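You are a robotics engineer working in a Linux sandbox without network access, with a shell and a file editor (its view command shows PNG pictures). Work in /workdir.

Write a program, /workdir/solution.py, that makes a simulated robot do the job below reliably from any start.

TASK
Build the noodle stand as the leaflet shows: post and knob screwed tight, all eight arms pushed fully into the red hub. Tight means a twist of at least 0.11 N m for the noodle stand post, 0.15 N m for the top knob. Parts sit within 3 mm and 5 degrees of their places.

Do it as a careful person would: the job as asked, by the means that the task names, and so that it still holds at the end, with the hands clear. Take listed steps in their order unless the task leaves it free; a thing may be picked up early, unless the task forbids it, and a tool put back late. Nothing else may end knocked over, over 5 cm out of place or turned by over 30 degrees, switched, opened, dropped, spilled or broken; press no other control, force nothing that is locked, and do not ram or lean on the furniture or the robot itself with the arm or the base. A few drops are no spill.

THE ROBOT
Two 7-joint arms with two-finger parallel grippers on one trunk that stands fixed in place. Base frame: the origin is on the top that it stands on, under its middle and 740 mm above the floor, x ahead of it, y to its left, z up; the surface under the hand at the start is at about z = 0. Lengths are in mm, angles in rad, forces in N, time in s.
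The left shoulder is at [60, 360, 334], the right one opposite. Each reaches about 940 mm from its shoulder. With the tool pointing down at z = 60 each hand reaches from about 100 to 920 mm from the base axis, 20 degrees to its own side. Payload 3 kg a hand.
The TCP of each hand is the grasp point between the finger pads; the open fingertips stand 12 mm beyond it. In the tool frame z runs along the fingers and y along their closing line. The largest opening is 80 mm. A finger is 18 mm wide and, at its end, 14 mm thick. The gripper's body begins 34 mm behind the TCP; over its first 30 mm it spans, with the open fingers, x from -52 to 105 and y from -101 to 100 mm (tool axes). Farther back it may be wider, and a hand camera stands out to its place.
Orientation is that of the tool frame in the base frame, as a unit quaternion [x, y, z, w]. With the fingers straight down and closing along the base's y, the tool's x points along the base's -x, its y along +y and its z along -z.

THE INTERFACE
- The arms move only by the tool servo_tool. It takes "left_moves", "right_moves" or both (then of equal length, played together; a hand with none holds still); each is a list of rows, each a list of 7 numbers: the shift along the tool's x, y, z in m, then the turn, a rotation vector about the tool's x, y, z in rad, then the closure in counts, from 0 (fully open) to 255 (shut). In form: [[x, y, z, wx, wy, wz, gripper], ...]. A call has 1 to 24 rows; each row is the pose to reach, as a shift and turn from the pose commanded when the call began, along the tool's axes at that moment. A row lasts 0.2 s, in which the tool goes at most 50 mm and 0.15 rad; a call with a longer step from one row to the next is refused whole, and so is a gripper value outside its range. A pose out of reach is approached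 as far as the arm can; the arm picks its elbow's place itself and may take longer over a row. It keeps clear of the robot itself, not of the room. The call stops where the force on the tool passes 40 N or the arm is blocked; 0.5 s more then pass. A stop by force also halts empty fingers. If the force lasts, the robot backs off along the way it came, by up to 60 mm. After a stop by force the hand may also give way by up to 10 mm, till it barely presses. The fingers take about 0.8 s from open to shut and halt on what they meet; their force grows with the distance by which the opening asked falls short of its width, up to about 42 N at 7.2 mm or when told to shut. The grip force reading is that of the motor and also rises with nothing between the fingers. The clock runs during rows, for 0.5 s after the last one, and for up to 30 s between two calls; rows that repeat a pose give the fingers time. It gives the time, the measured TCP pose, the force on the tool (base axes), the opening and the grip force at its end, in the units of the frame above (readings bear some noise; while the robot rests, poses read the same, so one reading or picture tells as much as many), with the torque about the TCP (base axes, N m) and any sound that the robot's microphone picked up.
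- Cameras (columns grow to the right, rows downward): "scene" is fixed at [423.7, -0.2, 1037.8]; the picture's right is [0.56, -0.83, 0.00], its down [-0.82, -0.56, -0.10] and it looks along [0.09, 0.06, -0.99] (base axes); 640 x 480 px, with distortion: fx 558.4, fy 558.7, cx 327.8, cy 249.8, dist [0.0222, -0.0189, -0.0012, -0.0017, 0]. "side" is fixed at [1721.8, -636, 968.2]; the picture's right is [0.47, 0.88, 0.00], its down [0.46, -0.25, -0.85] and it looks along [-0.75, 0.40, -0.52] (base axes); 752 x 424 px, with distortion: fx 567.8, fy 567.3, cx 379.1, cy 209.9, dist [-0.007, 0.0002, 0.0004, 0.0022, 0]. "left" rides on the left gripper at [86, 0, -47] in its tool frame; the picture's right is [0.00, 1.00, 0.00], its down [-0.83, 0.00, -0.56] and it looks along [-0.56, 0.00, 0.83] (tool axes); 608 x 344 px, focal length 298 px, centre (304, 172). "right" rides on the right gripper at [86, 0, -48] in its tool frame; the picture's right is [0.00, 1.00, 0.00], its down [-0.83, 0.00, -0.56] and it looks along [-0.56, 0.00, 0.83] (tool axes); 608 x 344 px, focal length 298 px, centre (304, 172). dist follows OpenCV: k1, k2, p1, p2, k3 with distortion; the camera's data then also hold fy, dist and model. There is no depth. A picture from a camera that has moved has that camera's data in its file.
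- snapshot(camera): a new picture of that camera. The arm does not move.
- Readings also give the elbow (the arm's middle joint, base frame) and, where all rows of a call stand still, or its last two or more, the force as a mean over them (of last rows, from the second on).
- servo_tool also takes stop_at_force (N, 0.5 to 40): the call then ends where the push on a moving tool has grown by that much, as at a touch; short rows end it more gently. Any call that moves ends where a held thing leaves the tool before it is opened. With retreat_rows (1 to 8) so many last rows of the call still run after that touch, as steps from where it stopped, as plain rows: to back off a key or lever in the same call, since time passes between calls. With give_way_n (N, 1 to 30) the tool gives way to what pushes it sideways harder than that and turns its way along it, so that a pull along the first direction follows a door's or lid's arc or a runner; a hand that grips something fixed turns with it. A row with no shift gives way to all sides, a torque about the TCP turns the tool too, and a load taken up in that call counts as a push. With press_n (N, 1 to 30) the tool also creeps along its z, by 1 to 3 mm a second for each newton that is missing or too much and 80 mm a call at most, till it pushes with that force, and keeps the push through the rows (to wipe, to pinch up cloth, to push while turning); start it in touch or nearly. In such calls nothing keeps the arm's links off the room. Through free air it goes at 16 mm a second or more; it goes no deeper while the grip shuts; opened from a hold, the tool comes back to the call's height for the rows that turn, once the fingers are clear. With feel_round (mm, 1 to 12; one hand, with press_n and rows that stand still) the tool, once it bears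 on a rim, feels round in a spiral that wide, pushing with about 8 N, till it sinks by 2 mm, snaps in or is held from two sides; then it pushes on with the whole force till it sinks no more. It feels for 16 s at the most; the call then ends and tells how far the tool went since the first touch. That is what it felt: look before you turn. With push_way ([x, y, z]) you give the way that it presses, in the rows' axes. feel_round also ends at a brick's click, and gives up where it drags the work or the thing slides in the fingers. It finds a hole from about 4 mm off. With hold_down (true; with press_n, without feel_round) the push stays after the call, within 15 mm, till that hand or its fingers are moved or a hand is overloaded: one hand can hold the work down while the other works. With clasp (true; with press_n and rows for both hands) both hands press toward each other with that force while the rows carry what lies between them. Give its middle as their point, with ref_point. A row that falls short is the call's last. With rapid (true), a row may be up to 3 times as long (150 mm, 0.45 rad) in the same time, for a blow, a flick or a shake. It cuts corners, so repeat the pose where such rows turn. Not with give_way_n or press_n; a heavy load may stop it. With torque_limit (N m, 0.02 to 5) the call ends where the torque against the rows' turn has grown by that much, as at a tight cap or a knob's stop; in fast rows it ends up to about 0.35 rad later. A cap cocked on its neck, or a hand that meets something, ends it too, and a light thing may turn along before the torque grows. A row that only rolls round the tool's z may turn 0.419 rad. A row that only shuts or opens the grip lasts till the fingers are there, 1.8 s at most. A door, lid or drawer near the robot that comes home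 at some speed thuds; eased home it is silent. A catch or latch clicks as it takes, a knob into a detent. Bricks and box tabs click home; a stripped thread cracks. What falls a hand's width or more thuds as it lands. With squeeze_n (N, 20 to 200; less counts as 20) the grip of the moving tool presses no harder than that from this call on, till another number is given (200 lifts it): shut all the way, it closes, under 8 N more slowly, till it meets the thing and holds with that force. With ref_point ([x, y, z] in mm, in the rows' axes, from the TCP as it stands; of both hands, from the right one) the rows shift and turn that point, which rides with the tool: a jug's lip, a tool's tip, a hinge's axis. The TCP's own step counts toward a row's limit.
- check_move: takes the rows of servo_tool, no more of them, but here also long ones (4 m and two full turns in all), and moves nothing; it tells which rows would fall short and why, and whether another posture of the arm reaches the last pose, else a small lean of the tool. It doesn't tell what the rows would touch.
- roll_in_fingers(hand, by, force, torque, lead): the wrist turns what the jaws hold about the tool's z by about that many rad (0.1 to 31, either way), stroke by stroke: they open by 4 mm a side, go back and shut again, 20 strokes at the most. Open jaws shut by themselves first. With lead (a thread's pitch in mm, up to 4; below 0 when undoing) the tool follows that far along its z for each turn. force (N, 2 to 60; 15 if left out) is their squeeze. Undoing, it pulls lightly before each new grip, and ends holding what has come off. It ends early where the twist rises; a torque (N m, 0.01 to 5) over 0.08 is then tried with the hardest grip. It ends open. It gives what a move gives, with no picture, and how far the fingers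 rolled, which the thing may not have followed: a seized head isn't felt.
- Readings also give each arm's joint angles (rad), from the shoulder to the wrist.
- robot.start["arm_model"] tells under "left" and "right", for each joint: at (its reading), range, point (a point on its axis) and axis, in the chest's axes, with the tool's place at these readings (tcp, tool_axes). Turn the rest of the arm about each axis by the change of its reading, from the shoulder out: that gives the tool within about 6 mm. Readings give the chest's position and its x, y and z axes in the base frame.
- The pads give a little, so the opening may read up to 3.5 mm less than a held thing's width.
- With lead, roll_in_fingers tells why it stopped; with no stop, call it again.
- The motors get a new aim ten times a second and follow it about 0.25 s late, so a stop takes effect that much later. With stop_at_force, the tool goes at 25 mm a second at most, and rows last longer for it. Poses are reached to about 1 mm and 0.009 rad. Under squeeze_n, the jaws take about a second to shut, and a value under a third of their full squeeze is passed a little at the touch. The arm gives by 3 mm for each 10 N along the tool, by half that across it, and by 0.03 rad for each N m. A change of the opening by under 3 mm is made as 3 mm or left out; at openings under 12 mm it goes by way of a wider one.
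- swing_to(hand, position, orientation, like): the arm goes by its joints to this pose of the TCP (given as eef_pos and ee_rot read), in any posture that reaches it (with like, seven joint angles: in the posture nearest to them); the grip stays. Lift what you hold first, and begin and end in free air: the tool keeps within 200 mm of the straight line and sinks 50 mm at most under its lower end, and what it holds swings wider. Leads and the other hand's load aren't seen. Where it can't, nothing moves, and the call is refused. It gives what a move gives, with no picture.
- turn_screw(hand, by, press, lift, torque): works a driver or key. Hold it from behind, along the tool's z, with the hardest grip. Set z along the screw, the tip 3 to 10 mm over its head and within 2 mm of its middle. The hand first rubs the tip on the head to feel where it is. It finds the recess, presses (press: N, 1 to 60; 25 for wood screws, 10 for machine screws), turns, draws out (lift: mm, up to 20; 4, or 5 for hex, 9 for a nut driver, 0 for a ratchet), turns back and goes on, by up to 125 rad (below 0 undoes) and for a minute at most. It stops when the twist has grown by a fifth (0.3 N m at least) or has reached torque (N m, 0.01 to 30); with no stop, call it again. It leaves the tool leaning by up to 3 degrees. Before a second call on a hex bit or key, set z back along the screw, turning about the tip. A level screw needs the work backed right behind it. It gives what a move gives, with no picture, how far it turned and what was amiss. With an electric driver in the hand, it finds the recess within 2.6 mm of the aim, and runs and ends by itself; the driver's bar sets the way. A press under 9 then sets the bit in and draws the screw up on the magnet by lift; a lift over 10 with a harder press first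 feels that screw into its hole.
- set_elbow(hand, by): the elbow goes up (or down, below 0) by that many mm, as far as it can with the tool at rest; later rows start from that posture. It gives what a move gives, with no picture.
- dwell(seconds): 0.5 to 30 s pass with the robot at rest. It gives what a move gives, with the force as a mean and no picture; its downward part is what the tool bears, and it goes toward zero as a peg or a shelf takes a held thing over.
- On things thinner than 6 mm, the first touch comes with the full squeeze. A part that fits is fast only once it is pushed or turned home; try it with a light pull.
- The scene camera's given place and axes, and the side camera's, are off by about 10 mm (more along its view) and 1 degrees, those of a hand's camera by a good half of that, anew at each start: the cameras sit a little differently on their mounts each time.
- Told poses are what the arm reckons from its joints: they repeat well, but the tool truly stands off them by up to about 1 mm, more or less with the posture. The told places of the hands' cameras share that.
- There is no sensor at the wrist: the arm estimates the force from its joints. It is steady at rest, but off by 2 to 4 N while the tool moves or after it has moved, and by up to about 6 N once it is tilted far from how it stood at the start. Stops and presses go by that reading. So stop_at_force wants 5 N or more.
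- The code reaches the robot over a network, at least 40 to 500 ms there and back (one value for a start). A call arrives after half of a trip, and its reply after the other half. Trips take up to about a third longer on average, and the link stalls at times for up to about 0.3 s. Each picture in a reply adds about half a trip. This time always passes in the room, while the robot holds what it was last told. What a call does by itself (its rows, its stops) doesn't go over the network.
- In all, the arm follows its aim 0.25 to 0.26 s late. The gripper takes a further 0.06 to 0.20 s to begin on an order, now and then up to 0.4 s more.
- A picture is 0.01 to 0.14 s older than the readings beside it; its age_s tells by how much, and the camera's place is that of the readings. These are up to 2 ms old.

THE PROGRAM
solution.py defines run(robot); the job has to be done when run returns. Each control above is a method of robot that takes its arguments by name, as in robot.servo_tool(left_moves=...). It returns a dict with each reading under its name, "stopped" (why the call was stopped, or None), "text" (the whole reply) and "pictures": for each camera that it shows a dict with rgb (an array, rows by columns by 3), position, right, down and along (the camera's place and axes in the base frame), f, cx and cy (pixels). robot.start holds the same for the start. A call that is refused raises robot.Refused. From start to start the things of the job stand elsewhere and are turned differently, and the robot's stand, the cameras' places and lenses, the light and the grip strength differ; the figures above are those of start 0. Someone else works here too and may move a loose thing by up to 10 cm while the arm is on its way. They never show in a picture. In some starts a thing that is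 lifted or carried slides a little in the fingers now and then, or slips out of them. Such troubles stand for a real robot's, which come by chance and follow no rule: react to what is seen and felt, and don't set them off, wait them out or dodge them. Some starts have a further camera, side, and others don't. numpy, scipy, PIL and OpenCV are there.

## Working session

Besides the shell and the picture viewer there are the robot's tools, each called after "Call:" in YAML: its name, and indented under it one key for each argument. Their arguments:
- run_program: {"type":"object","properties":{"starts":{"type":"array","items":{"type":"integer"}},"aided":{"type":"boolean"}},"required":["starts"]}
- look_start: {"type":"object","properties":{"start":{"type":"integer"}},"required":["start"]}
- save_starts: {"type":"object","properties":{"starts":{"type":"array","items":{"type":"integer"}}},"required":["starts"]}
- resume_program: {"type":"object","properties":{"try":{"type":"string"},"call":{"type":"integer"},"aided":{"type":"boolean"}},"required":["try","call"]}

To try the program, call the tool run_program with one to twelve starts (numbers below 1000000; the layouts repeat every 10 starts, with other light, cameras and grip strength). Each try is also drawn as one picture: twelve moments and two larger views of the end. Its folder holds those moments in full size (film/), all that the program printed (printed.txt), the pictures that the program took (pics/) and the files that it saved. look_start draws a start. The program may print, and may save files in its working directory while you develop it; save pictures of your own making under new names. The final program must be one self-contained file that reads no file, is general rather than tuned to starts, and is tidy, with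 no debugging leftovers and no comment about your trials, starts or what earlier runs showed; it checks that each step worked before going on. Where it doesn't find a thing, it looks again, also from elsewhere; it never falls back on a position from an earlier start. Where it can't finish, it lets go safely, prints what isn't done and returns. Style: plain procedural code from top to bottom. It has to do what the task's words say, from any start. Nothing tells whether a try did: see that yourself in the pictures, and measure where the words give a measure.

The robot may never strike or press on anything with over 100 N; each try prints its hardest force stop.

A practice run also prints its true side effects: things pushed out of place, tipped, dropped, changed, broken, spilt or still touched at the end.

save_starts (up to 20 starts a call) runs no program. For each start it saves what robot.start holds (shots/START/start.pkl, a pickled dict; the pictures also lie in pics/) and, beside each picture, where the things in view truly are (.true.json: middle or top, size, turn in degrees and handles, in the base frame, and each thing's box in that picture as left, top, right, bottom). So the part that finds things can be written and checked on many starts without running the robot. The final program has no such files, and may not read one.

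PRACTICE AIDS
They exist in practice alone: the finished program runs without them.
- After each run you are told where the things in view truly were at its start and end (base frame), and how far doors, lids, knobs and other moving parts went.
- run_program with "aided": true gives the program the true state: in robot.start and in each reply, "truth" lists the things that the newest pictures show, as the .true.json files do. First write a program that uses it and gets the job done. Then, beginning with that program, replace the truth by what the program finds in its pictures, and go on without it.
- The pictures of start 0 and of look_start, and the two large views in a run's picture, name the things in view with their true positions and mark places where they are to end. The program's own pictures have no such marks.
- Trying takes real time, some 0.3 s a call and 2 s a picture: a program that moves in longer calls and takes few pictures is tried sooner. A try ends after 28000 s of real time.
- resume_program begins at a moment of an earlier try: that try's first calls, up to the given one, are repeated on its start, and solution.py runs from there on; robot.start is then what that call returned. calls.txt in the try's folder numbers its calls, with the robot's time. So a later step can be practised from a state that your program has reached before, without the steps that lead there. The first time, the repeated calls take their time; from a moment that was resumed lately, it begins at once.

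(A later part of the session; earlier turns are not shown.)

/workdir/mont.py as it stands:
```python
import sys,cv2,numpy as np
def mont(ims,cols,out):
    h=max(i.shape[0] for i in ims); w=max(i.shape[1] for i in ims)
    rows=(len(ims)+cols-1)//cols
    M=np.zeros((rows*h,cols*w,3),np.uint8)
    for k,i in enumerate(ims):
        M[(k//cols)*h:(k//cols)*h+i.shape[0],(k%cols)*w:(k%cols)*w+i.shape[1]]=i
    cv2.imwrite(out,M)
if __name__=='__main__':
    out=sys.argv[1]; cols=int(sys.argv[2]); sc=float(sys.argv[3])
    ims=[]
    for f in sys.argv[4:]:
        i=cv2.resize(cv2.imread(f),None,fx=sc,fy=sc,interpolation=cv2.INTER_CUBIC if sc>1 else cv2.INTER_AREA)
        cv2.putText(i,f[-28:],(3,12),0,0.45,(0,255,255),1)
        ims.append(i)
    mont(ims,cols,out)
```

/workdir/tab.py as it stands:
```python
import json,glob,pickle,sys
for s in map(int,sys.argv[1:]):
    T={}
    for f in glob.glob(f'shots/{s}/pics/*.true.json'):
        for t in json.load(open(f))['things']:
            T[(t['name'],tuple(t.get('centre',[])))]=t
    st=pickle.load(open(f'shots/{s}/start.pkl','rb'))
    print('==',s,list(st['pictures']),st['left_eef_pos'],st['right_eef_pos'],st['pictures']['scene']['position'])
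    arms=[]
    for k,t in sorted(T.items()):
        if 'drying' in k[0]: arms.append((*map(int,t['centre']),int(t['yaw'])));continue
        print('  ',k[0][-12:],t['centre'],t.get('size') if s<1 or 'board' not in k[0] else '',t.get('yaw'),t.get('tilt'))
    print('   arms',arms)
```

```bash
cd /workdir && python3 tab.py 0 1 2 3 4 5 6 7 8 9 && python3 -c "
import json
d=json.load(open('shots/3/pics/000_scene.true.json'))
print(d.keys())
for t in d['things'][:40]: print({k:v for k,v in t.items() if k!='box'})
"
```

```text
== 0 ['scene', 'right', 'left', 'side'] [509.9, 263.7, 293.8] [642.9, -245.3, 311.8] [ 4.2370e+02 -2.0000e-01  1.0378e+03]
   arm hub [242.0, 79.0, 22.0] [58.0, 58.0, 26.0] 135.0 0
   noodle board [626.0, -193.0, 13.0] [260.0, 250.0, 26.0] 138.0 0
   e stand foot [434.0, -7.0, 20.0] [170.0, 170.0, 40.0] 112.0 0
   e stand post [575.0, -256.0, 30.0] [26.0, 26.0, 200.0] 48.0 90
   noodle board [254.0, 191.0, 11.0] [260.0, 250.0, 21.0] 135.0 0
   llow t-shirt [528.0, -574.0, 38.0] None None None
   top knob [166.0, 183.0, 28.0] [32.0, 32.0, 38.0] -173.0 0
   arms [(243, 174, 23, -135), (273, 204, 23, -135), (302, 233, 23, -135), (332, 263, 23, -135), (610, -205, 23, 48), (638, -174, 23, 48), (666, -143, 23, 48), (695, -112, 23, 48)]
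== 1 ['scene', 'right', 'left', 'side'] [549.4, 325.1, 317.3] [508.2, -114.6, 287.6] [ 747.8  113.7 1051.9]
   arm hub [204.0, 63.0, 22.0] [58.0, 58.0, 26.0] -148.0 0
   noodle board [626.0, -183.0, 13.0]  138.0 0
   e stand foot [466.0, 20.0, 20.0] [170.0, 170.0, 40.0] -125.0 0
   tand leaflet [344.0, -260.0, 133.0] [420.0, 193.0, 265.0] 134.0 0
   e stand post [576.0, -247.0, 30.0] [26.0, 26.0, 200.0] 48.0 90
   top knob [117.0, 148.0, 28.0] [32.0, 32.0, 38.0] -59.0 0
   arms [(238, 168, 23, -136), (268, 198, 23, -136), (298, 227, 23, -136), (328, 257, 23, -136), (610, -195, 23, 48), (638, -164, 23, 48), (666, -133, 23, 48), (694, -102, 23, 48)]
== 2 ['scene', 'right', 'left', 'side'] [544.0, 132.0, 244.5] [529.6, -276.8, 244.8] [ 640.6 -317.2 1414.7]
   arm hub [404.0, 126.0, 22.0] [58.0, 58.0, 26.0] 178.0 0
   noodle board [521.0, -395.0, 13.0]  89.0 0
   e stand foot [572.0, -129.0, 20.0] [170.0, 170.0, 40.0] 12.0 0
   tand leaflet [218.0, -46.0, 133.0] [420.0, 193.0, 265.0] 94.0 0
   e stand post [440.0, -398.0, 30.0] [26.0, 26.0, 200.0] -1.0 90
   noodle board [513.0, 152.0, 11.0]  90.0 0
   top knob [418.0, 270.0, 28.0] [32.0, 32.0, 38.0] -94.0 0
   arms [(493, 148, 23, -180), (501, -390, 23, -1), (535, 148, 23, -180), (543, -391, 23, -1), (577, 148, 23, -180), (585, -392, 23, -1), (619, 148, 23, -180), (627, -393, 23, -1)]
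== 3 ['scene', 'right', 'left', 'side'] [519.2, 113.8, 319.4] [539.1, -305.6, 323.5] [ 709.3  -95.6 1024.5]
   arm hub [427.0, 85.0, 22.0] [58.0, 58.0, 26.0] 90.0 0
   noodle board [503.0, -380.0, 13.0]  92.0 0
   e stand foot [475.0, -120.0, 20.0] [170.0, 170.0, 40.0] 82.0 0
   tand leaflet [186.0, -11.0, 133.0] [420.0, 193.0, 265.0] 84.0 0
   e stand post [422.0, -387.0, 30.0] [26.0, 26.0, 200.0] 2.0 90
   noodle board [515.0, 155.0, 11.0]  90.0 0
   top knob [409.0, 176.0, 28.0] [32.0, 32.0, 38.0] 72.0 0
   arms [(483, -376, 23, 2), (495, 151, 23, 180), (525, -375, 23, 2), (537, 151, 23, 180), (567, -374, 23, 2), (579, 151, 23, 180), (609, -372, 23, 2), (621, 151, 23, 180)]
== 4 ['scene', 'right', 'left', 'side'] [567.3, 187.5, 316.6] [523.3, -304.5, 328.1] [ 816.7 -334.8 1042.3]
   arm hub [397.0, 48.0, 22.0] [58.0, 58.0, 26.0] -140.0 0
   noodle board [512.0, -373.0, 13.0]  95.0 0
   e stand foot [488.0, -119.0, 20.0] [170.0, 170.0, 40.0] -86.0 0
   e stand post [432.0, -385.0, 30.0] [26.0, 26.0, 200.0] 5.0 90
   noodle board [515.0, 155.0, 11.0]  90.0 0
   top knob [321.0, 201.0, 19.0] [32.0, 32.0, 38.0] 171.0 180
   arms [(492, -371, 23, 5), (495, 151, 23, 180), (534, -367, 23, 5), (537, 151, 23, 180), (576, -364, 23, 5), (579, 151, 23, 180), (618, -361, 23, 5), (621, 151, 23, 180)]
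== 5 ['scene', 'right', 'left', 'side'] [611.2, 213.7, 299.9] [570.5, -287.7, 277.3] [ 899.1 -451.1 1303.6]
   arm hub [346.0, 123.0, 22.0] [58.0, 58.0, 26.0] 93.0 0
   noodle board [465.0, -375.0, 13.0]  90.0 0
   e stand foot [508.0, -111.0, 20.0] [170.0, 170.0, 40.0] 106.0 0
   e stand post [384.0, -380.0, 30.0] [26.0, 26.0, 200.0] 0.0 90
   noodle board [465.0, 155.0, 11.0]  90.0 0
   top knob [389.0, 232.0, 28.0] [32.0, 32.0, 38.0] -155.0 0
   arms [(445, -371, 23, 0), (445, 151, 23, -180), (487, -371, 23, 0), (487, 151, 23, -180), (529, -371, 23, 0), (529, 151, 23, -180), (571, -371, 23, 0), (571, 151, 23, -180)]
== 6 ['scene', 'right', 'left', 'side'] [554.6, 121.6, 292.8] [534.5, -337.9, 311.8] [ 781.7 -189.6 1022.7]
   arm hub [437.0, 129.0, 22.0] [58.0, 58.0, 26.0] -88.0 0
   noodle board [514.0, -389.0, 13.0]  86.0 0
   e stand foot [501.0, -105.0, 20.0] [170.0, 170.0, 40.0] -107.0 0
   tand leaflet [210.0, -11.0, 133.0] [420.0, 193.0, 265.0] 87.0 0
   e stand post [433.0, -389.0, 30.0] [26.0, 26.0, 200.0] -4.0 90
   noodle board [515.0, 155.0, 11.0]  90.0 0
   top knob [449.0, 223.0, 28.0] [32.0, 32.0, 38.0] 4.0 0
   arms [(494, -384, 23, -4), (495, 151, 23, 180), (536, -387, 23, -4), (537, 151, 23, 180), (578, -390, 23, -4), (579, 151, 23, 180), (620, -393, 23, -4), (621, 151, 23, 180)]
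== 7 ['scene', 'right', 'left', 'side'] [600.4, 221.6, 252.6] [493.8, -324.9, 275.3] [ 808.  -308.3 1005.6]
   arm hub [390.0, 76.0, 22.0] [58.0, 58.0, 26.0] -111.0 0
   noodle board [520.0, -380.0, 13.0]  87.0 0
   e stand foot [523.0, -104.0, 20.0] [170.0, 170.0, 40.0] -173.0 0
   tand leaflet [203.0, -37.0, 133.0] [420.0, 193.0, 265.0] 91.0 0
   e stand post [439.0, -381.0, 30.0] [26.0, 26.0, 200.0] -3.0 90
   noodle board [513.0, 158.0, 11.0]  89.0 0
   top knob [430.0, 238.0, 28.0] [32.0, 32.0, 38.0] 9.0 0
   arms [(492, 155, 23, 179), (500, -375, 23, -3), (534, 154, 23, 179), (542, -376, 23, -3), (576, 153, 23, 179), (584, -378, 23, -3), (618, 152, 23, 179), (626, -380, 23, -3)]
== 8 ['scene', 'right', 'left', 'side'] [564.0, 164.9, 244.4] [475.7, -315.4, 337.5] [870.6 -24.2 979.5]
   arm hub [430.0, -10.0, 22.0] [58.0, 58.0, 26.0] -52.0 0
   noodle board [519.0, -430.0, 13.0]  88.0 0
   e stand foot [572.0, -128.0, 20.0] [170.0, 170.0, 40.0] 1.0 0
   e stand post [438.0, -432.0, 30.0] [26.0, 26.0, 200.0] -2.0 90
   noodle board [515.0, 105.0, 11.0]  90.0 0
   top knob [674.0, 152.0, 19.0] [32.0, 32.0, 38.0] -26.0 0
   arms [(495, 101, 23, 180), (499, -425, 23, -2), (537, 101, 23, 180), (541, -427, 23, -2), (579, 101, 23, 180), (583, -428, 23, -2), (621, 101, 23, 180), (625, -430, 23, -2)]
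== 9 ['scene', 'right', 'left', 'side'] [604.6, 148.9, 256.0] [574.3, -297.0, 301.5] [ 673.6 -354.3 1033.1]
   arm hub [437.0, 113.0, 22.0] [58.0, 58.0, 26.0] 75.0 0
   noodle board [515.0, -375.0, 13.0]  90.0 0
   e stand foot [582.0, -100.0, 20.0] [170.0, 170.0, 40.0] 108.0 0
   e stand post [434.0, -380.0, 30.0] [26.0, 26.0, 200.0] 0.0 90
   noodle board [515.0, 155.0, 11.0]  90.0 0
   top knob [455.0, 219.0, 28.0] [32.0, 32.0, 38.0] 100.0 0
   arms [(495, -371, 23, 0), (495, 151, 23, -180), (537, -371, 23, 0), (537, 151, 23, -180), (579, -371, 23, 0), (579, 151, 23, -180), (621, -371, 23, 0), (621, 151, 23, -180)]
dict_keys(['time_s', 'things'])
{'name': 'noodle stand foot', 'centre': [475.0, -120.0, 20.0], 'size': [170.0, 170.0, 40.0], 'yaw': 82.0, 'tilt': 0, 'foot_top_z': [0.0, 40.0]}
{'name': 'arm hub', 'centre': [427.0, 85.0, 22.0], 'size': [58.0, 58.0, 26.0], 'yaw': 90.0, 'tilt': 0, 'foot_top_z': [9.0, 35.0]}
{'name': 'drying arm', 'centre': [609.0, -372.0, 23.0], 'size': [12.0, 12.0, 168.0], 'yaw': 2.0, 'tilt': 90, 'foot_top_z': [16.0, 30.0]}
{'name': 'drying arm', 'centre': [567.0, -374.0, 23.0], 'size': [12.0, 12.0, 168.0], 'yaw': 2.0, 'tilt': 90, 'foot_top_z': [16.0, 30.0]}
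{'name': 'drying arm', 'centre': [525.0, -375.0, 23.0], 'size': [12.0, 12.0, 168.0], 'yaw': 2.0, 'tilt': 90, 'foot_top_z': [16.0, 30.0]}
{'name': 'drying arm', 'centre': [483.0, -376.0, 23.0], 'size': [12.0, 12.0, 168.0], 'yaw': 2.0, 'tilt': 90, 'foot_top_z': [16.0, 30.0]}
{'name': 'drying arm', 'centre': [621.0, 151.0, 23.0], 'size': [12.0, 12.0, 168.0], 'yaw': 180.0, 'tilt': 90, 'foot_top_z': [16.0, 30.0]}
{'name': 'drying arm', 'centre': [579.0, 151.0, 23.0], 'size': [12.0, 12.0, 168.0], 'yaw': 180.0, 'tilt': 90, 'foot_top_z': [16.0, 30.0]}
{'name': 'drying arm', 'centre': [537.0, 151.0, 23.0], 'size': [12.0, 12.0, 168.0], 'yaw': 180.0, 'tilt': 90, 'foot_top_z': [16.0, 30.0]}
{'name': 'drying arm', 'centre': [495.0, 151.0, 23.0], 'size': [12.0, 12.0, 168.0], 'yaw': 180.0, 'tilt': 90, 'foot_top_z': [16.0, 30.0]}
{'name': 'noodle stand post', 'centre': [422.0, -387.0, 30.0], 'size': [26.0, 26.0, 200.0], 'yaw': 2.0, 'tilt': 90, 'foot_top_z': [16.0, 44.0]}
{'name': 'top knob', 'centre': [409.0, 176.0, 28.0], 'size': [32.0, 32.0, 38.0], 'yaw': 72.0, 'tilt': 0, 'foot_top_z': [9.0, 47.0]}
{'name': 'right noodle board', 'centre': [515.0, 155.0, 11.0], 'size': [260.0, 250.0, 21.0], 'yaw': 90.0, 'tilt': 0, 'foot_top_z': [0.0, 21.0]}
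{'name': 'left noodle board', 'centre': [503.0, -380.0, 13.0], 'size': [260.0, 250.0, 26.0], 'yaw': 92.0, 'tilt': 0, 'foot_top_z': [0.0, 26.0]}
{'name': 'noodle stand leaflet', 'centre': [186.0, -11.0, 133.0], 'size': [420.0, 193.0, 265.0], 'yaw': 84.0, 'tilt': 0, 'foot_top_z': [0.0, 265.0]}
```

View /workdir/start0/pics/000_side.png

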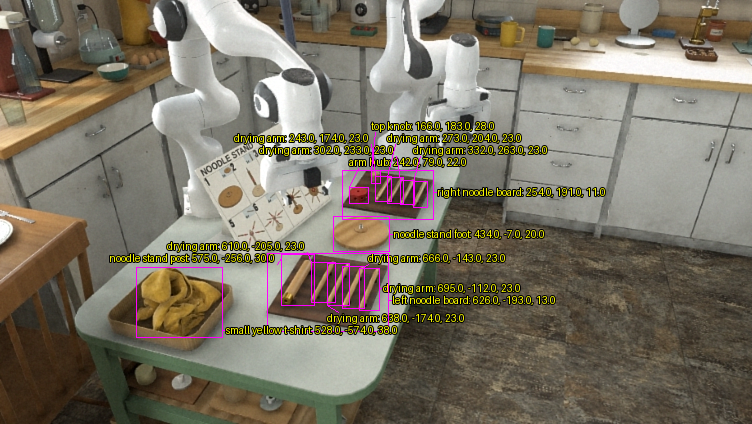

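```bash
cd /workdir && ls shots/3/pics runs && python3 mont.py v/a.png 3 1 shots/2/pics/000_scene.png shots/3/pics/000_scene.png shots/4/pics/000_scene.png shots/1/pics/000_scene.png shots/8/pics/000_scene.png shots/9/pics/000_scene.png
```

```text
runs:
002_start4
003_start3
004_start4
005_start3
006_start3
007_start3

shots/3/pics:
000_left.json
000_left.png
000_left.true.json
000_right.json
000_right.png
000_right.true.json
000_scene.json
000_scene.png
000_scene.true.json
000_side.json
000_side.png
000_side.true.json
```

View /workdir/v/a.png

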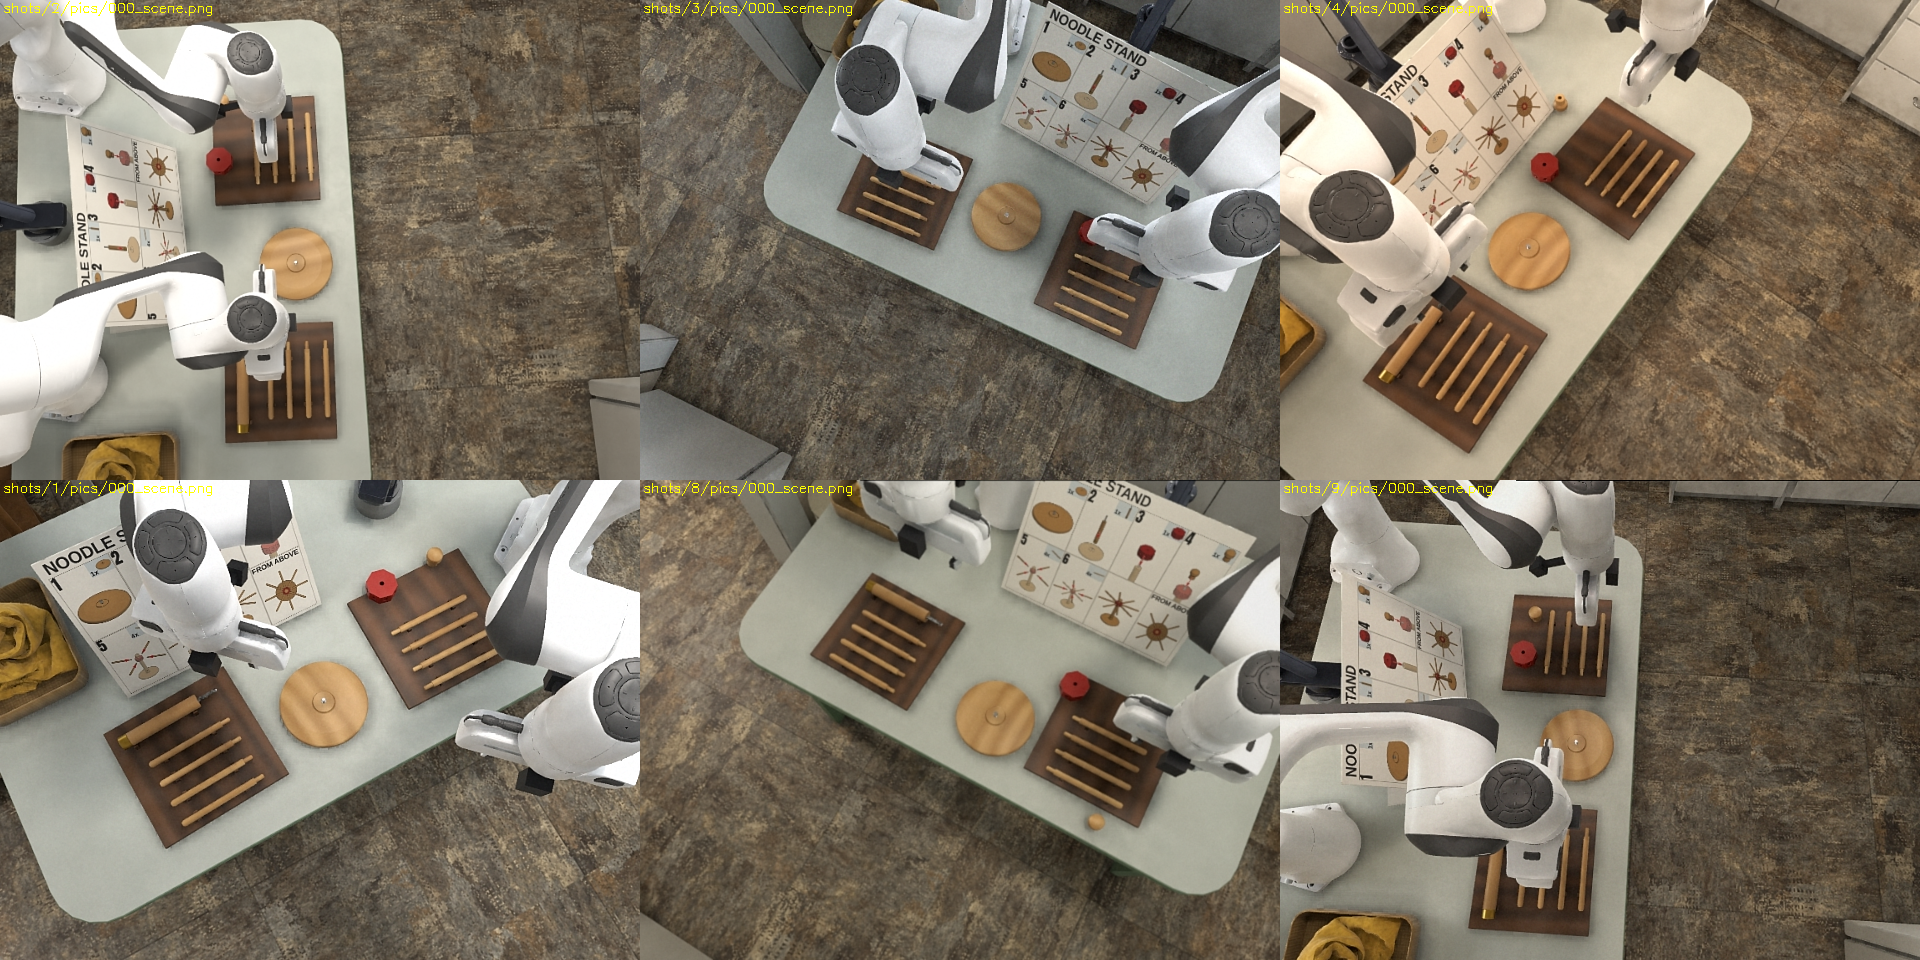

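```bash
cd /workdir && cat runs/005_start3/printed.txt | cut -c1-220 | head -70; cat runs/005_start3/calls.txt | cut -c1-160 | head -40; ls runs/005_start3
```

```text
 l 3.0 [475.1, 149.5, 330.1] F [0.8, 0.4, 0.6] T [-0.2, 0.02, 0.08] w 80.0 0.0 | 
 r 6.0 [422.0, -406.8, 110.4] F [-0.9, 0.5, 1.4] T [-0.02, -0.18, 0.05] w 49.9 0.0 | 
 r 7.1 [423.2, -407.6, 29.7] F [-1.1, 0.0, 1.4] T [0.2, -0.15, -0.04] w 49.9 0.1 | 
close r 8.3 [423.0, -407.5, 29.7] F [-1.1, 0.2, 1.5] T [0.24, -0.16, -0.05] w 25.5 20.2 | 
    truth noodle stand post [422.0, -387.0, 30.0] 2.0 90 [16.0, 44.0]
 r 10.0 [422.5, -407.1, 179.6] F [-0.4, -0.5, -0.4] T [0.17, -0.16, 0.0] w 25.5 20.6 | 
{'stopped': None, 'text': 'every row is in reach', 'every row is in reach': '', 'truth': [{'name': 'noodle stand foot', 'centre': [475.0, -120.0, 20.0], 'size': [170.0, 170.0, 40.0], 'yaw': 82.0, 'tilt': 0, 'foot_top_z':
 r 13.4 [475.4, -140.9, 201.6] F [-0.5, -0.2, -1.7] T [0.25, -0.31, -0.18] w 25.3 20.0 | 
    q right [0.517, 0.332, -0.489, 2.485, 1.676, 1.698, -2.772]
    truth noodle stand post [475.0, -139.0, 222.0] 83.0 1 [121.0, 322.0]
 l 15.7 [473.7, -140.0, 351.9] F [1.3, -0.9, -0.4] T [0.06, -0.07, 0.05] w 49.9 0.1 | 
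    q left [0.656, 0.309, 0.258, 1.614, -0.086, 1.23, -0.637]
    truth noodle stand post [476.0, -140.0, 221.0] 83.0 1 [121.0, 321.0]
palm l 19.6 [475.0, -139.9, 285.5] F [-0.1, 0.3, 1.2] T [-0.12, -0.24, -0.04] w 49.9 0.0 | stopped in row 8 (left hand): the force on the tool changed by as much as was asked; the commanded pose now lies on the row's lin
    truth noodle stand post [476.0, -140.0, 220.0] 83.0 1 [120.0, 320.0]
 l 20.7 [475.0, -139.7, 286.7] F [0.2, 0.5, 1.3] T [-0.15, -0.21, -0.04] w 49.9 0.1 | 
close l 21.9 [475.3, -139.7, 286.7] F [0.8, 0.5, 1.2] T [-0.16, -0.26, -0.08] w 25.3 20.7 | 
    truth noodle stand post [475.0, -140.0, 220.0] 83.0 1 [119.0, 320.0]
open r 23.2 [475.6, -141.5, 199.8] F [0.1, -0.6, 0.1] T [0.36, -0.18, -0.02] w 60.5 0.0 | 
 r 24.2 [473.9, -219.7, 199.6] F [0.2, -0.9, -0.8] T [0.34, -0.35, -0.15] w 60.5 0.1 | 
    truth noodle stand post [475.0, -140.0, 220.0] 83.0 1 [119.0, 320.0]
    truth noodle stand post [475.0, -140.0, 219.0] 83.0 1 [119.0, 320.0]
1 3.0 s servo_tool
2 6.0 s servo_tool
3 7.1 s servo_tool
4 8.3 s servo_tool
5 8.5 s snapshot
6 10.0 s servo_tool
7 10.2 s check_move
8 13.4 s servo_tool
9 13.5 s snapshot
10 15.7 s servo_tool
11 15.8 s snapshot
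12 19.6 s servo_tool
13 19.7 s snapshot
14 20.7 s servo_tool
15 21.9 s servo_tool
16 22.1 s snapshot
17 23.2 s servo_tool
18 24.2 s servo_tool
19 24.4 s snapshot
20 24.7 s snapshot
calls.txt
film
film.png
pics
printed.txt
solution.py
```

```bash
cd /workdir && cat m4.py | head -80; cat runs/007_start3/printed.txt | cut -c1-330 | head -40; ls runs/005_start3/pics runs/006_start3/pics | head -40; python3 - <<'E'
import pickle
s=pickle.load(open('shots/3/start.pkl','rb'))
print(s.keys()); print({k:v for k,v in s['pictures']['left'].items() if k!='rgb'}); print(s['arm_model']['left'])
E
```

```text
from m2 import *
M['right']=np.array([2.09,-6.48,-5.7,0.77,1.09,1.68,0]); M['left']=np.array([-5.87,0.22,10.3,-0.08,0.29,-0.61,0])
def axisR(az,el):
    a=np.array([math.cos(az)*math.cos(el),math.sin(az)*math.cos(el),math.sin(el)]); u=np.cross([0,0,1.],a); u/=np.linalg.norm(u)
    return np.column_stack([u,np.cross(a,u),a])
def place(pcs,x): 
    R=axisR(x[3]/80,x[4]/80); return [p@R.T+x[:3] for p in pcs]
def arm(x):
    d=x[5:]
    return {'a':place([rings((-84,d[0]),(-84+d[1],d[2]),(d[3],d[2]),n=36),rings((d[3],d[4]),(d[5]-2,d[4]),(d[5],d[4]-1.5),n=36)],x)},M
x0=np.array([492,-371,23,math.radians(95)*80,0,3,4,6,68,4,84]); sig=np.r_[[20]*5,[3]*6]
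x=fit(x0,arm,[(*V[i],'a','wood') for i in(19,20)],lambda x:(x-x0)/sig,sched=(6,4,2.5,2.5)); print('arm',x,np.degrees(x[3:5]/80)); xa=x
x0=np.array([495,151,23,math.radians(-90)*80,0,3,4,6,68,4,84])
x=fit(x0,arm,[(*V[i],'a','wood') for i in(12,0,4)],lambda x:(x-x0)/sig,sched=(6,4,2.5,2.5)); print('arm',x,np.degrees(x[3:5]/80))
def post(x):
    d=x[5:]
    return {'a':place([rings((-100,d[0]-1),(-99,d[0]),(d[1]-1,d[0]),(d[1],d[0]-1),n=36)],x)},M
x0=np.array([432,-385,30,math.radians(95)*80,0,13,64]); sig=np.r_[[20]*5,[3]*2]
x=fit(x0,post,[(*V[i],'a','wood') for i in(19,20,17)],lambda x:(x-x0)/sig,sched=(6,4,2.5,2.5)); print('post',x,np.degrees(x[3:5]/80)); xp=x
def knob(x):
    d=x[3:]
    return {'a':[rings((0,d[0]),(d[1],d[2]),(d[3],d[4]),(d[5],d[4]),(d[6],d[7]),n=36)+x[:3],rings((d[6],d[7]),(38,d[7]),n=36)+x[:3]]},M
x0=np.array([321,201,0,9,3,14,8,16,16,22,11]); sig=np.r_[20,20,.5,[3]*8]
x=fit(x0,knob,[(*V[i],'a','wood') for i in(9,10,11)],lambda x:(x-x0)/sig,sched=(6,4,2.5,2.5)); print('knob',x)
z=np.array([0,0,1.]); R=axisR(xp[3]/80,0); R2=axisR(xa[3]/80,0)
ims=[rect(20,xp[:3],R[:,2],R[:,0],(-105,105),(-18,18)),rect(20,xa[:3],R2[:,2],R2[:,0],(-105,105),(-12,12))]
K=knob(x)[0]['a']
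r2=[cv2.resize(draw(V[i][1],[K],M['left'],4),(420,460)) for i in(9,10,11)]
r2.append(cv2.resize(rect(8,[397.1,48.8,22.3]+29*np.array([math.cos(-.087),math.sin(-.087),0]),np.array([.087,.996,0]),z,(-15,15),(-16,16),14),(420,460)))
cv2.imwrite('v/a.png',np.vstack(ims+[np.hstack(r2)]))
every row is in reach
swing r 53.1 [474.9, -268.0, 176.0] F [0.6, -1.0, -0.3] T [0.06, -0.14, 0.09] w 60.5 0.0 | 
    q right [0.56, 0.002, -0.583, 2.578, 1.066, 0.946, 0.717]
 r 54.5 [475.6, -187.9, 55.8] F [1.0, 0.3, 0.7] T [0.0, -0.07, 0.02] w 0.0 13.7 | 
    q right [0.611, 0.4, -0.394, 2.461, 1.55, 0.899, 0.435]
 r 55.4 [474.6, -188.5, 40.1] F [1.6, -0.1, 0.4] T [0.12, -0.17, 0.08] w 0.0 13.6 | 
hold r 58.0 [474.3, -188.8, 34.4] F [-3.0, 0.0, 13.3] T [0.17, -0.08, 0.03] w 0.0 13.8 | 
    truth noodle stand foot [475.0, -120.0, 20.0] 82.0 0 [0.0, 40.0]
    truth noodle stand post [476.0, -121.0, 140.0] 82.0 0 [40.0, 240.0]
loosen l 60.1 [476.2, -121.2, 205.7] F [0.0, 0.1, -0.3] T [-0.22, -0.08, 0.11] w 30.1 0.0 | 
    truth noodle stand foot [475.0, -120.0, 20.0] 82.0 0 [0.0, 40.0]
    truth noodle stand post [466.0, -138.0, 130.0] 85.0 12 [29.0, 231.0]
loosen l 61.8 [476.2, -121.3, 205.8] F [-0.1, 0.0, -0.3] T [-0.23, -0.1, 0.11] w 40.2 0.2 | 
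    truth noodle stand foot [475.0, -120.0, 20.0] 82.0 0 [0.0, 40.0]
    truth noodle stand post [468.0, -139.0, 130.0] 85.0 12 [29.0, 231.0]
 l 64.5 [474.1, -119.8, 191.7] F [0.1, 0.5, -1.2] T [-0.13, -0.37, 0.08] w 36.1 0.1 | 
 l 65.9 [474.1, -119.8, 191.7] F [0.0, 0.5, -1.2] T [-0.13, -0.38, 0.09] w 0.0 15.7 | 
turn l 71.6 [474.3, -118.4, 190.9] F [-0.5, 1.5, 0.6] T [-0.17, -0.19, 0.02] w 0.0 14.4 | left hand out of reach, approached as far as the arm can: row 19 (row 19: the arm would meet the other arm; short by 0.0 mm and 0.157 rad)
    truth noodle stand foot [475.0, -120.0, 20.0] 82.0 0 [0.0, 40.0]
    truth noodle stand post [480.0, -138.0, 130.0] 51.0 11 [28.0, 231.0]
 l 73.0 [473.9, -117.2, 190.5] F [-0.2, 6.1, -0.7] T [-0.1, 0.01, 0.03] w 35.0 0.1 | 
 l 76.5 [475.3, -122.0, 196.9] F [-0.5, -0.2, -0.9] T [0.05, -0.32, 0.06] w 36.1 0.0 | 
 l 77.7 [475.4, -121.9, 196.9] F [-0.3, -0.3, -0.9] T [0.04, -0.31, 0.06] w 0.0 16.1 | 
turn l 82.8 [475.2, -122.2, 196.8] F [0.3, 1.0, -0.1] T [-0.22, -0.13, 0.05] w 0.0 16.3 | left hand out of reach, approached as far as the arm can: row 18 (row 18: the arm would meet the other arm; short by 0.0 mm and 0.07 rad)
    truth noodle stand foot [484.0, -121.0, 20.0] 76.0 0 [0.0, 40.0]
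    truth noodle stand post [486.0, -141.0, 130.0] 36.0 12 [28.0, 231.0]
 l 84.4 [475.1, -120.6, 196.3] F [-0.4, 3.9, -0.1] T [-0.18, -0.1, 0.13] w 35.2 0.0 | 
 l 87.9 [474.8, -121.6, 196.7] F [-0.4, 1.4, 1.2] T [-0.03, -0.14, -0.04] w 36.1 0.2 | 
 l 89.1 [474.8, -121.5, 196.9] F [-0.4, 1.4, 1.2] T [-0.02, -0.14, -0.04] w 0.0 15.0 | 
turn l 92.2 [475.0, -121.3, 196.9] F [0.2, 0.8, 0.7] T [-0.25, -0.14, 0.04] w 0.0 16.1 | stopped in row 11 (left hand): the torque grew by the amount asked; the commanded pose is now the measured one
    truth noodle stand foot [484.0, -121.0, 20.0] 76.0 0 [0.0, 40.0]
    truth noodle stand post [491.0, -142.0, 130.0] 33.0 13 [29.0, 231.0]
step l 93.5 [475.2, -121.2, 196.6] F [0.7, 0.9, -0.4] T [-0.29, -0.12, 0.06] w 0.0 15.6 | 
    -0.44
step l 94.5 [475.2, -121.2, 195.7] F [0.1, 0.5, -0.6] T [-0.2, -0.19, -0.03] w 0.0 16.1 | 
    -0.475
step l 95.6 [474.7, -121.5, 197.0] F [0.0, 1.3, 0.0] T [-0.26, -0.15, 0.01] w 0.0 15.8 | 
    -0.513
step l 96.6 [474.7, -121.5, 196.1] F [0.0, 1.4, -0.2] T [-0.34, -0.05, 0.02] w 0.0 15.7 | 
    -0.552
runs/005_start3/pics:
000_left.json
000_left.png
000_right.json
000_right.png
000_scene.json
000_scene.png
000_side.json
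000_side.png
006_right.json
006_right.png
011_right.json
011_right.png
013_left.json
013_left.png
016_side.json
016_side.png
019_left.json
019_left.png
022_right.json
022_right.png
023_left.json
023_left.png

runs/006_start3/pics:
024_left.json
024_left.png
029_right.json
029_right.png
030_left.json
030_left.png
033_right.json
033_right.png
036_right.json
036_right.png
039_right.json
039_right.png
042_right.json
042_right.png
045_right.json
dict_keys(['stopped', 'text', 'time_s', 'left_eef_pos', 'left_ee_rot', 'left_contact_force', 'left_wrist_torque', 'left_gripper_width', 'left_finger_force', 'left_joint angles', 'left_elbow', 'right_eef_pos', 'right_ee_rot', 'right_contact_force', 'right_wrist_torque', 'right_gripper_width', 'right_finger_force', 'right_joint angles', 'right_elbow', 'chest position', 'chest axes', 'pictures', 'arm_model'])
{'position': array([433.2, 114. , 367.4]), 'right': array([-8.e-04,  1.e+00,  2.e-04]), 'down': array([8.268e-01, 5.000e-04, 5.625e-01]), 'along': array([ 5.625e-01,  6.000e-04, -8.268e-01]), 'f': 297.5, 'cx': 304.0, 'cy': 172.0, 'age_s': 0.055}
{'at': [0.3564, -0.06562, 0.13387, 2.17992, 0.01082, 1.02695, 0.48573], 'range': [[-2.86234, 2.86234], [-1.72788, 1.72788], [-2.86234, 2.86234], [0.10472, 3.03687], [-2.86234, 2.86234], [-0.57596, 3.12414], [-3.64774, 2.07694]], 'point': [[60.0, 360.0, 0.0], [60.0, 360.0, 0.0], [40.6, 367.2, 315.4], [113.2, 328.4, 320.7], [441.3, 154.7, 192.6], [441.3, 154.7, 192.6], [519.1, 113.7, 85.5]], 'axis': [[0.0, 0.0, -1.0], [0.3488, 0.9372, 0.0], [0.0615, -0.0229, -0.9978], [0.4706, 0.8823, 0.0088], [-0.7571, 0.3987, 0.5176], [0.4657, 0.8849, -0.0004], [0.0003, 0.0003, 1.0]], 'slides': [False, False, False, False, False, False, False], 'tcp': [519.1, 113.7, -14.5], 'tool_axes': [[-1.0, -0.0013, 0.0003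], [-0.0013, 1.0, -0.0003], [-0.0003, -0.0003, -1.0]]}
```

```bash
cd /workdir && python3 - <<'E'
import pickle
s=pickle.load(open('shots/3/start.pkl','rb'))
print(s['arm_model']['right']['range'], s['arm_model']['right']['axis'][6], s['arm_model']['right']['at'])
E
python3 mont.py v/a.png 2 1.5 runs/005_start3/pics/023_left.png runs/006_start3/pics/024_left.png runs/006_start3/pics/030_left.png runs/005_start3/pics/006_right.png
```

```text
[[-2.86234, 2.86234], [-1.72788, 1.72788], [-2.86234, 2.86234], [0.10472, 3.03687], [-2.86234, 2.86234], [-0.57596, 3.12414], [-3.64774, 2.07694]] [-0.0003, 0.0001, -1.0] [0.0452, -0.18448, 0.0651, 2.30174, 0.01414, 1.02433, 0.10123]
```

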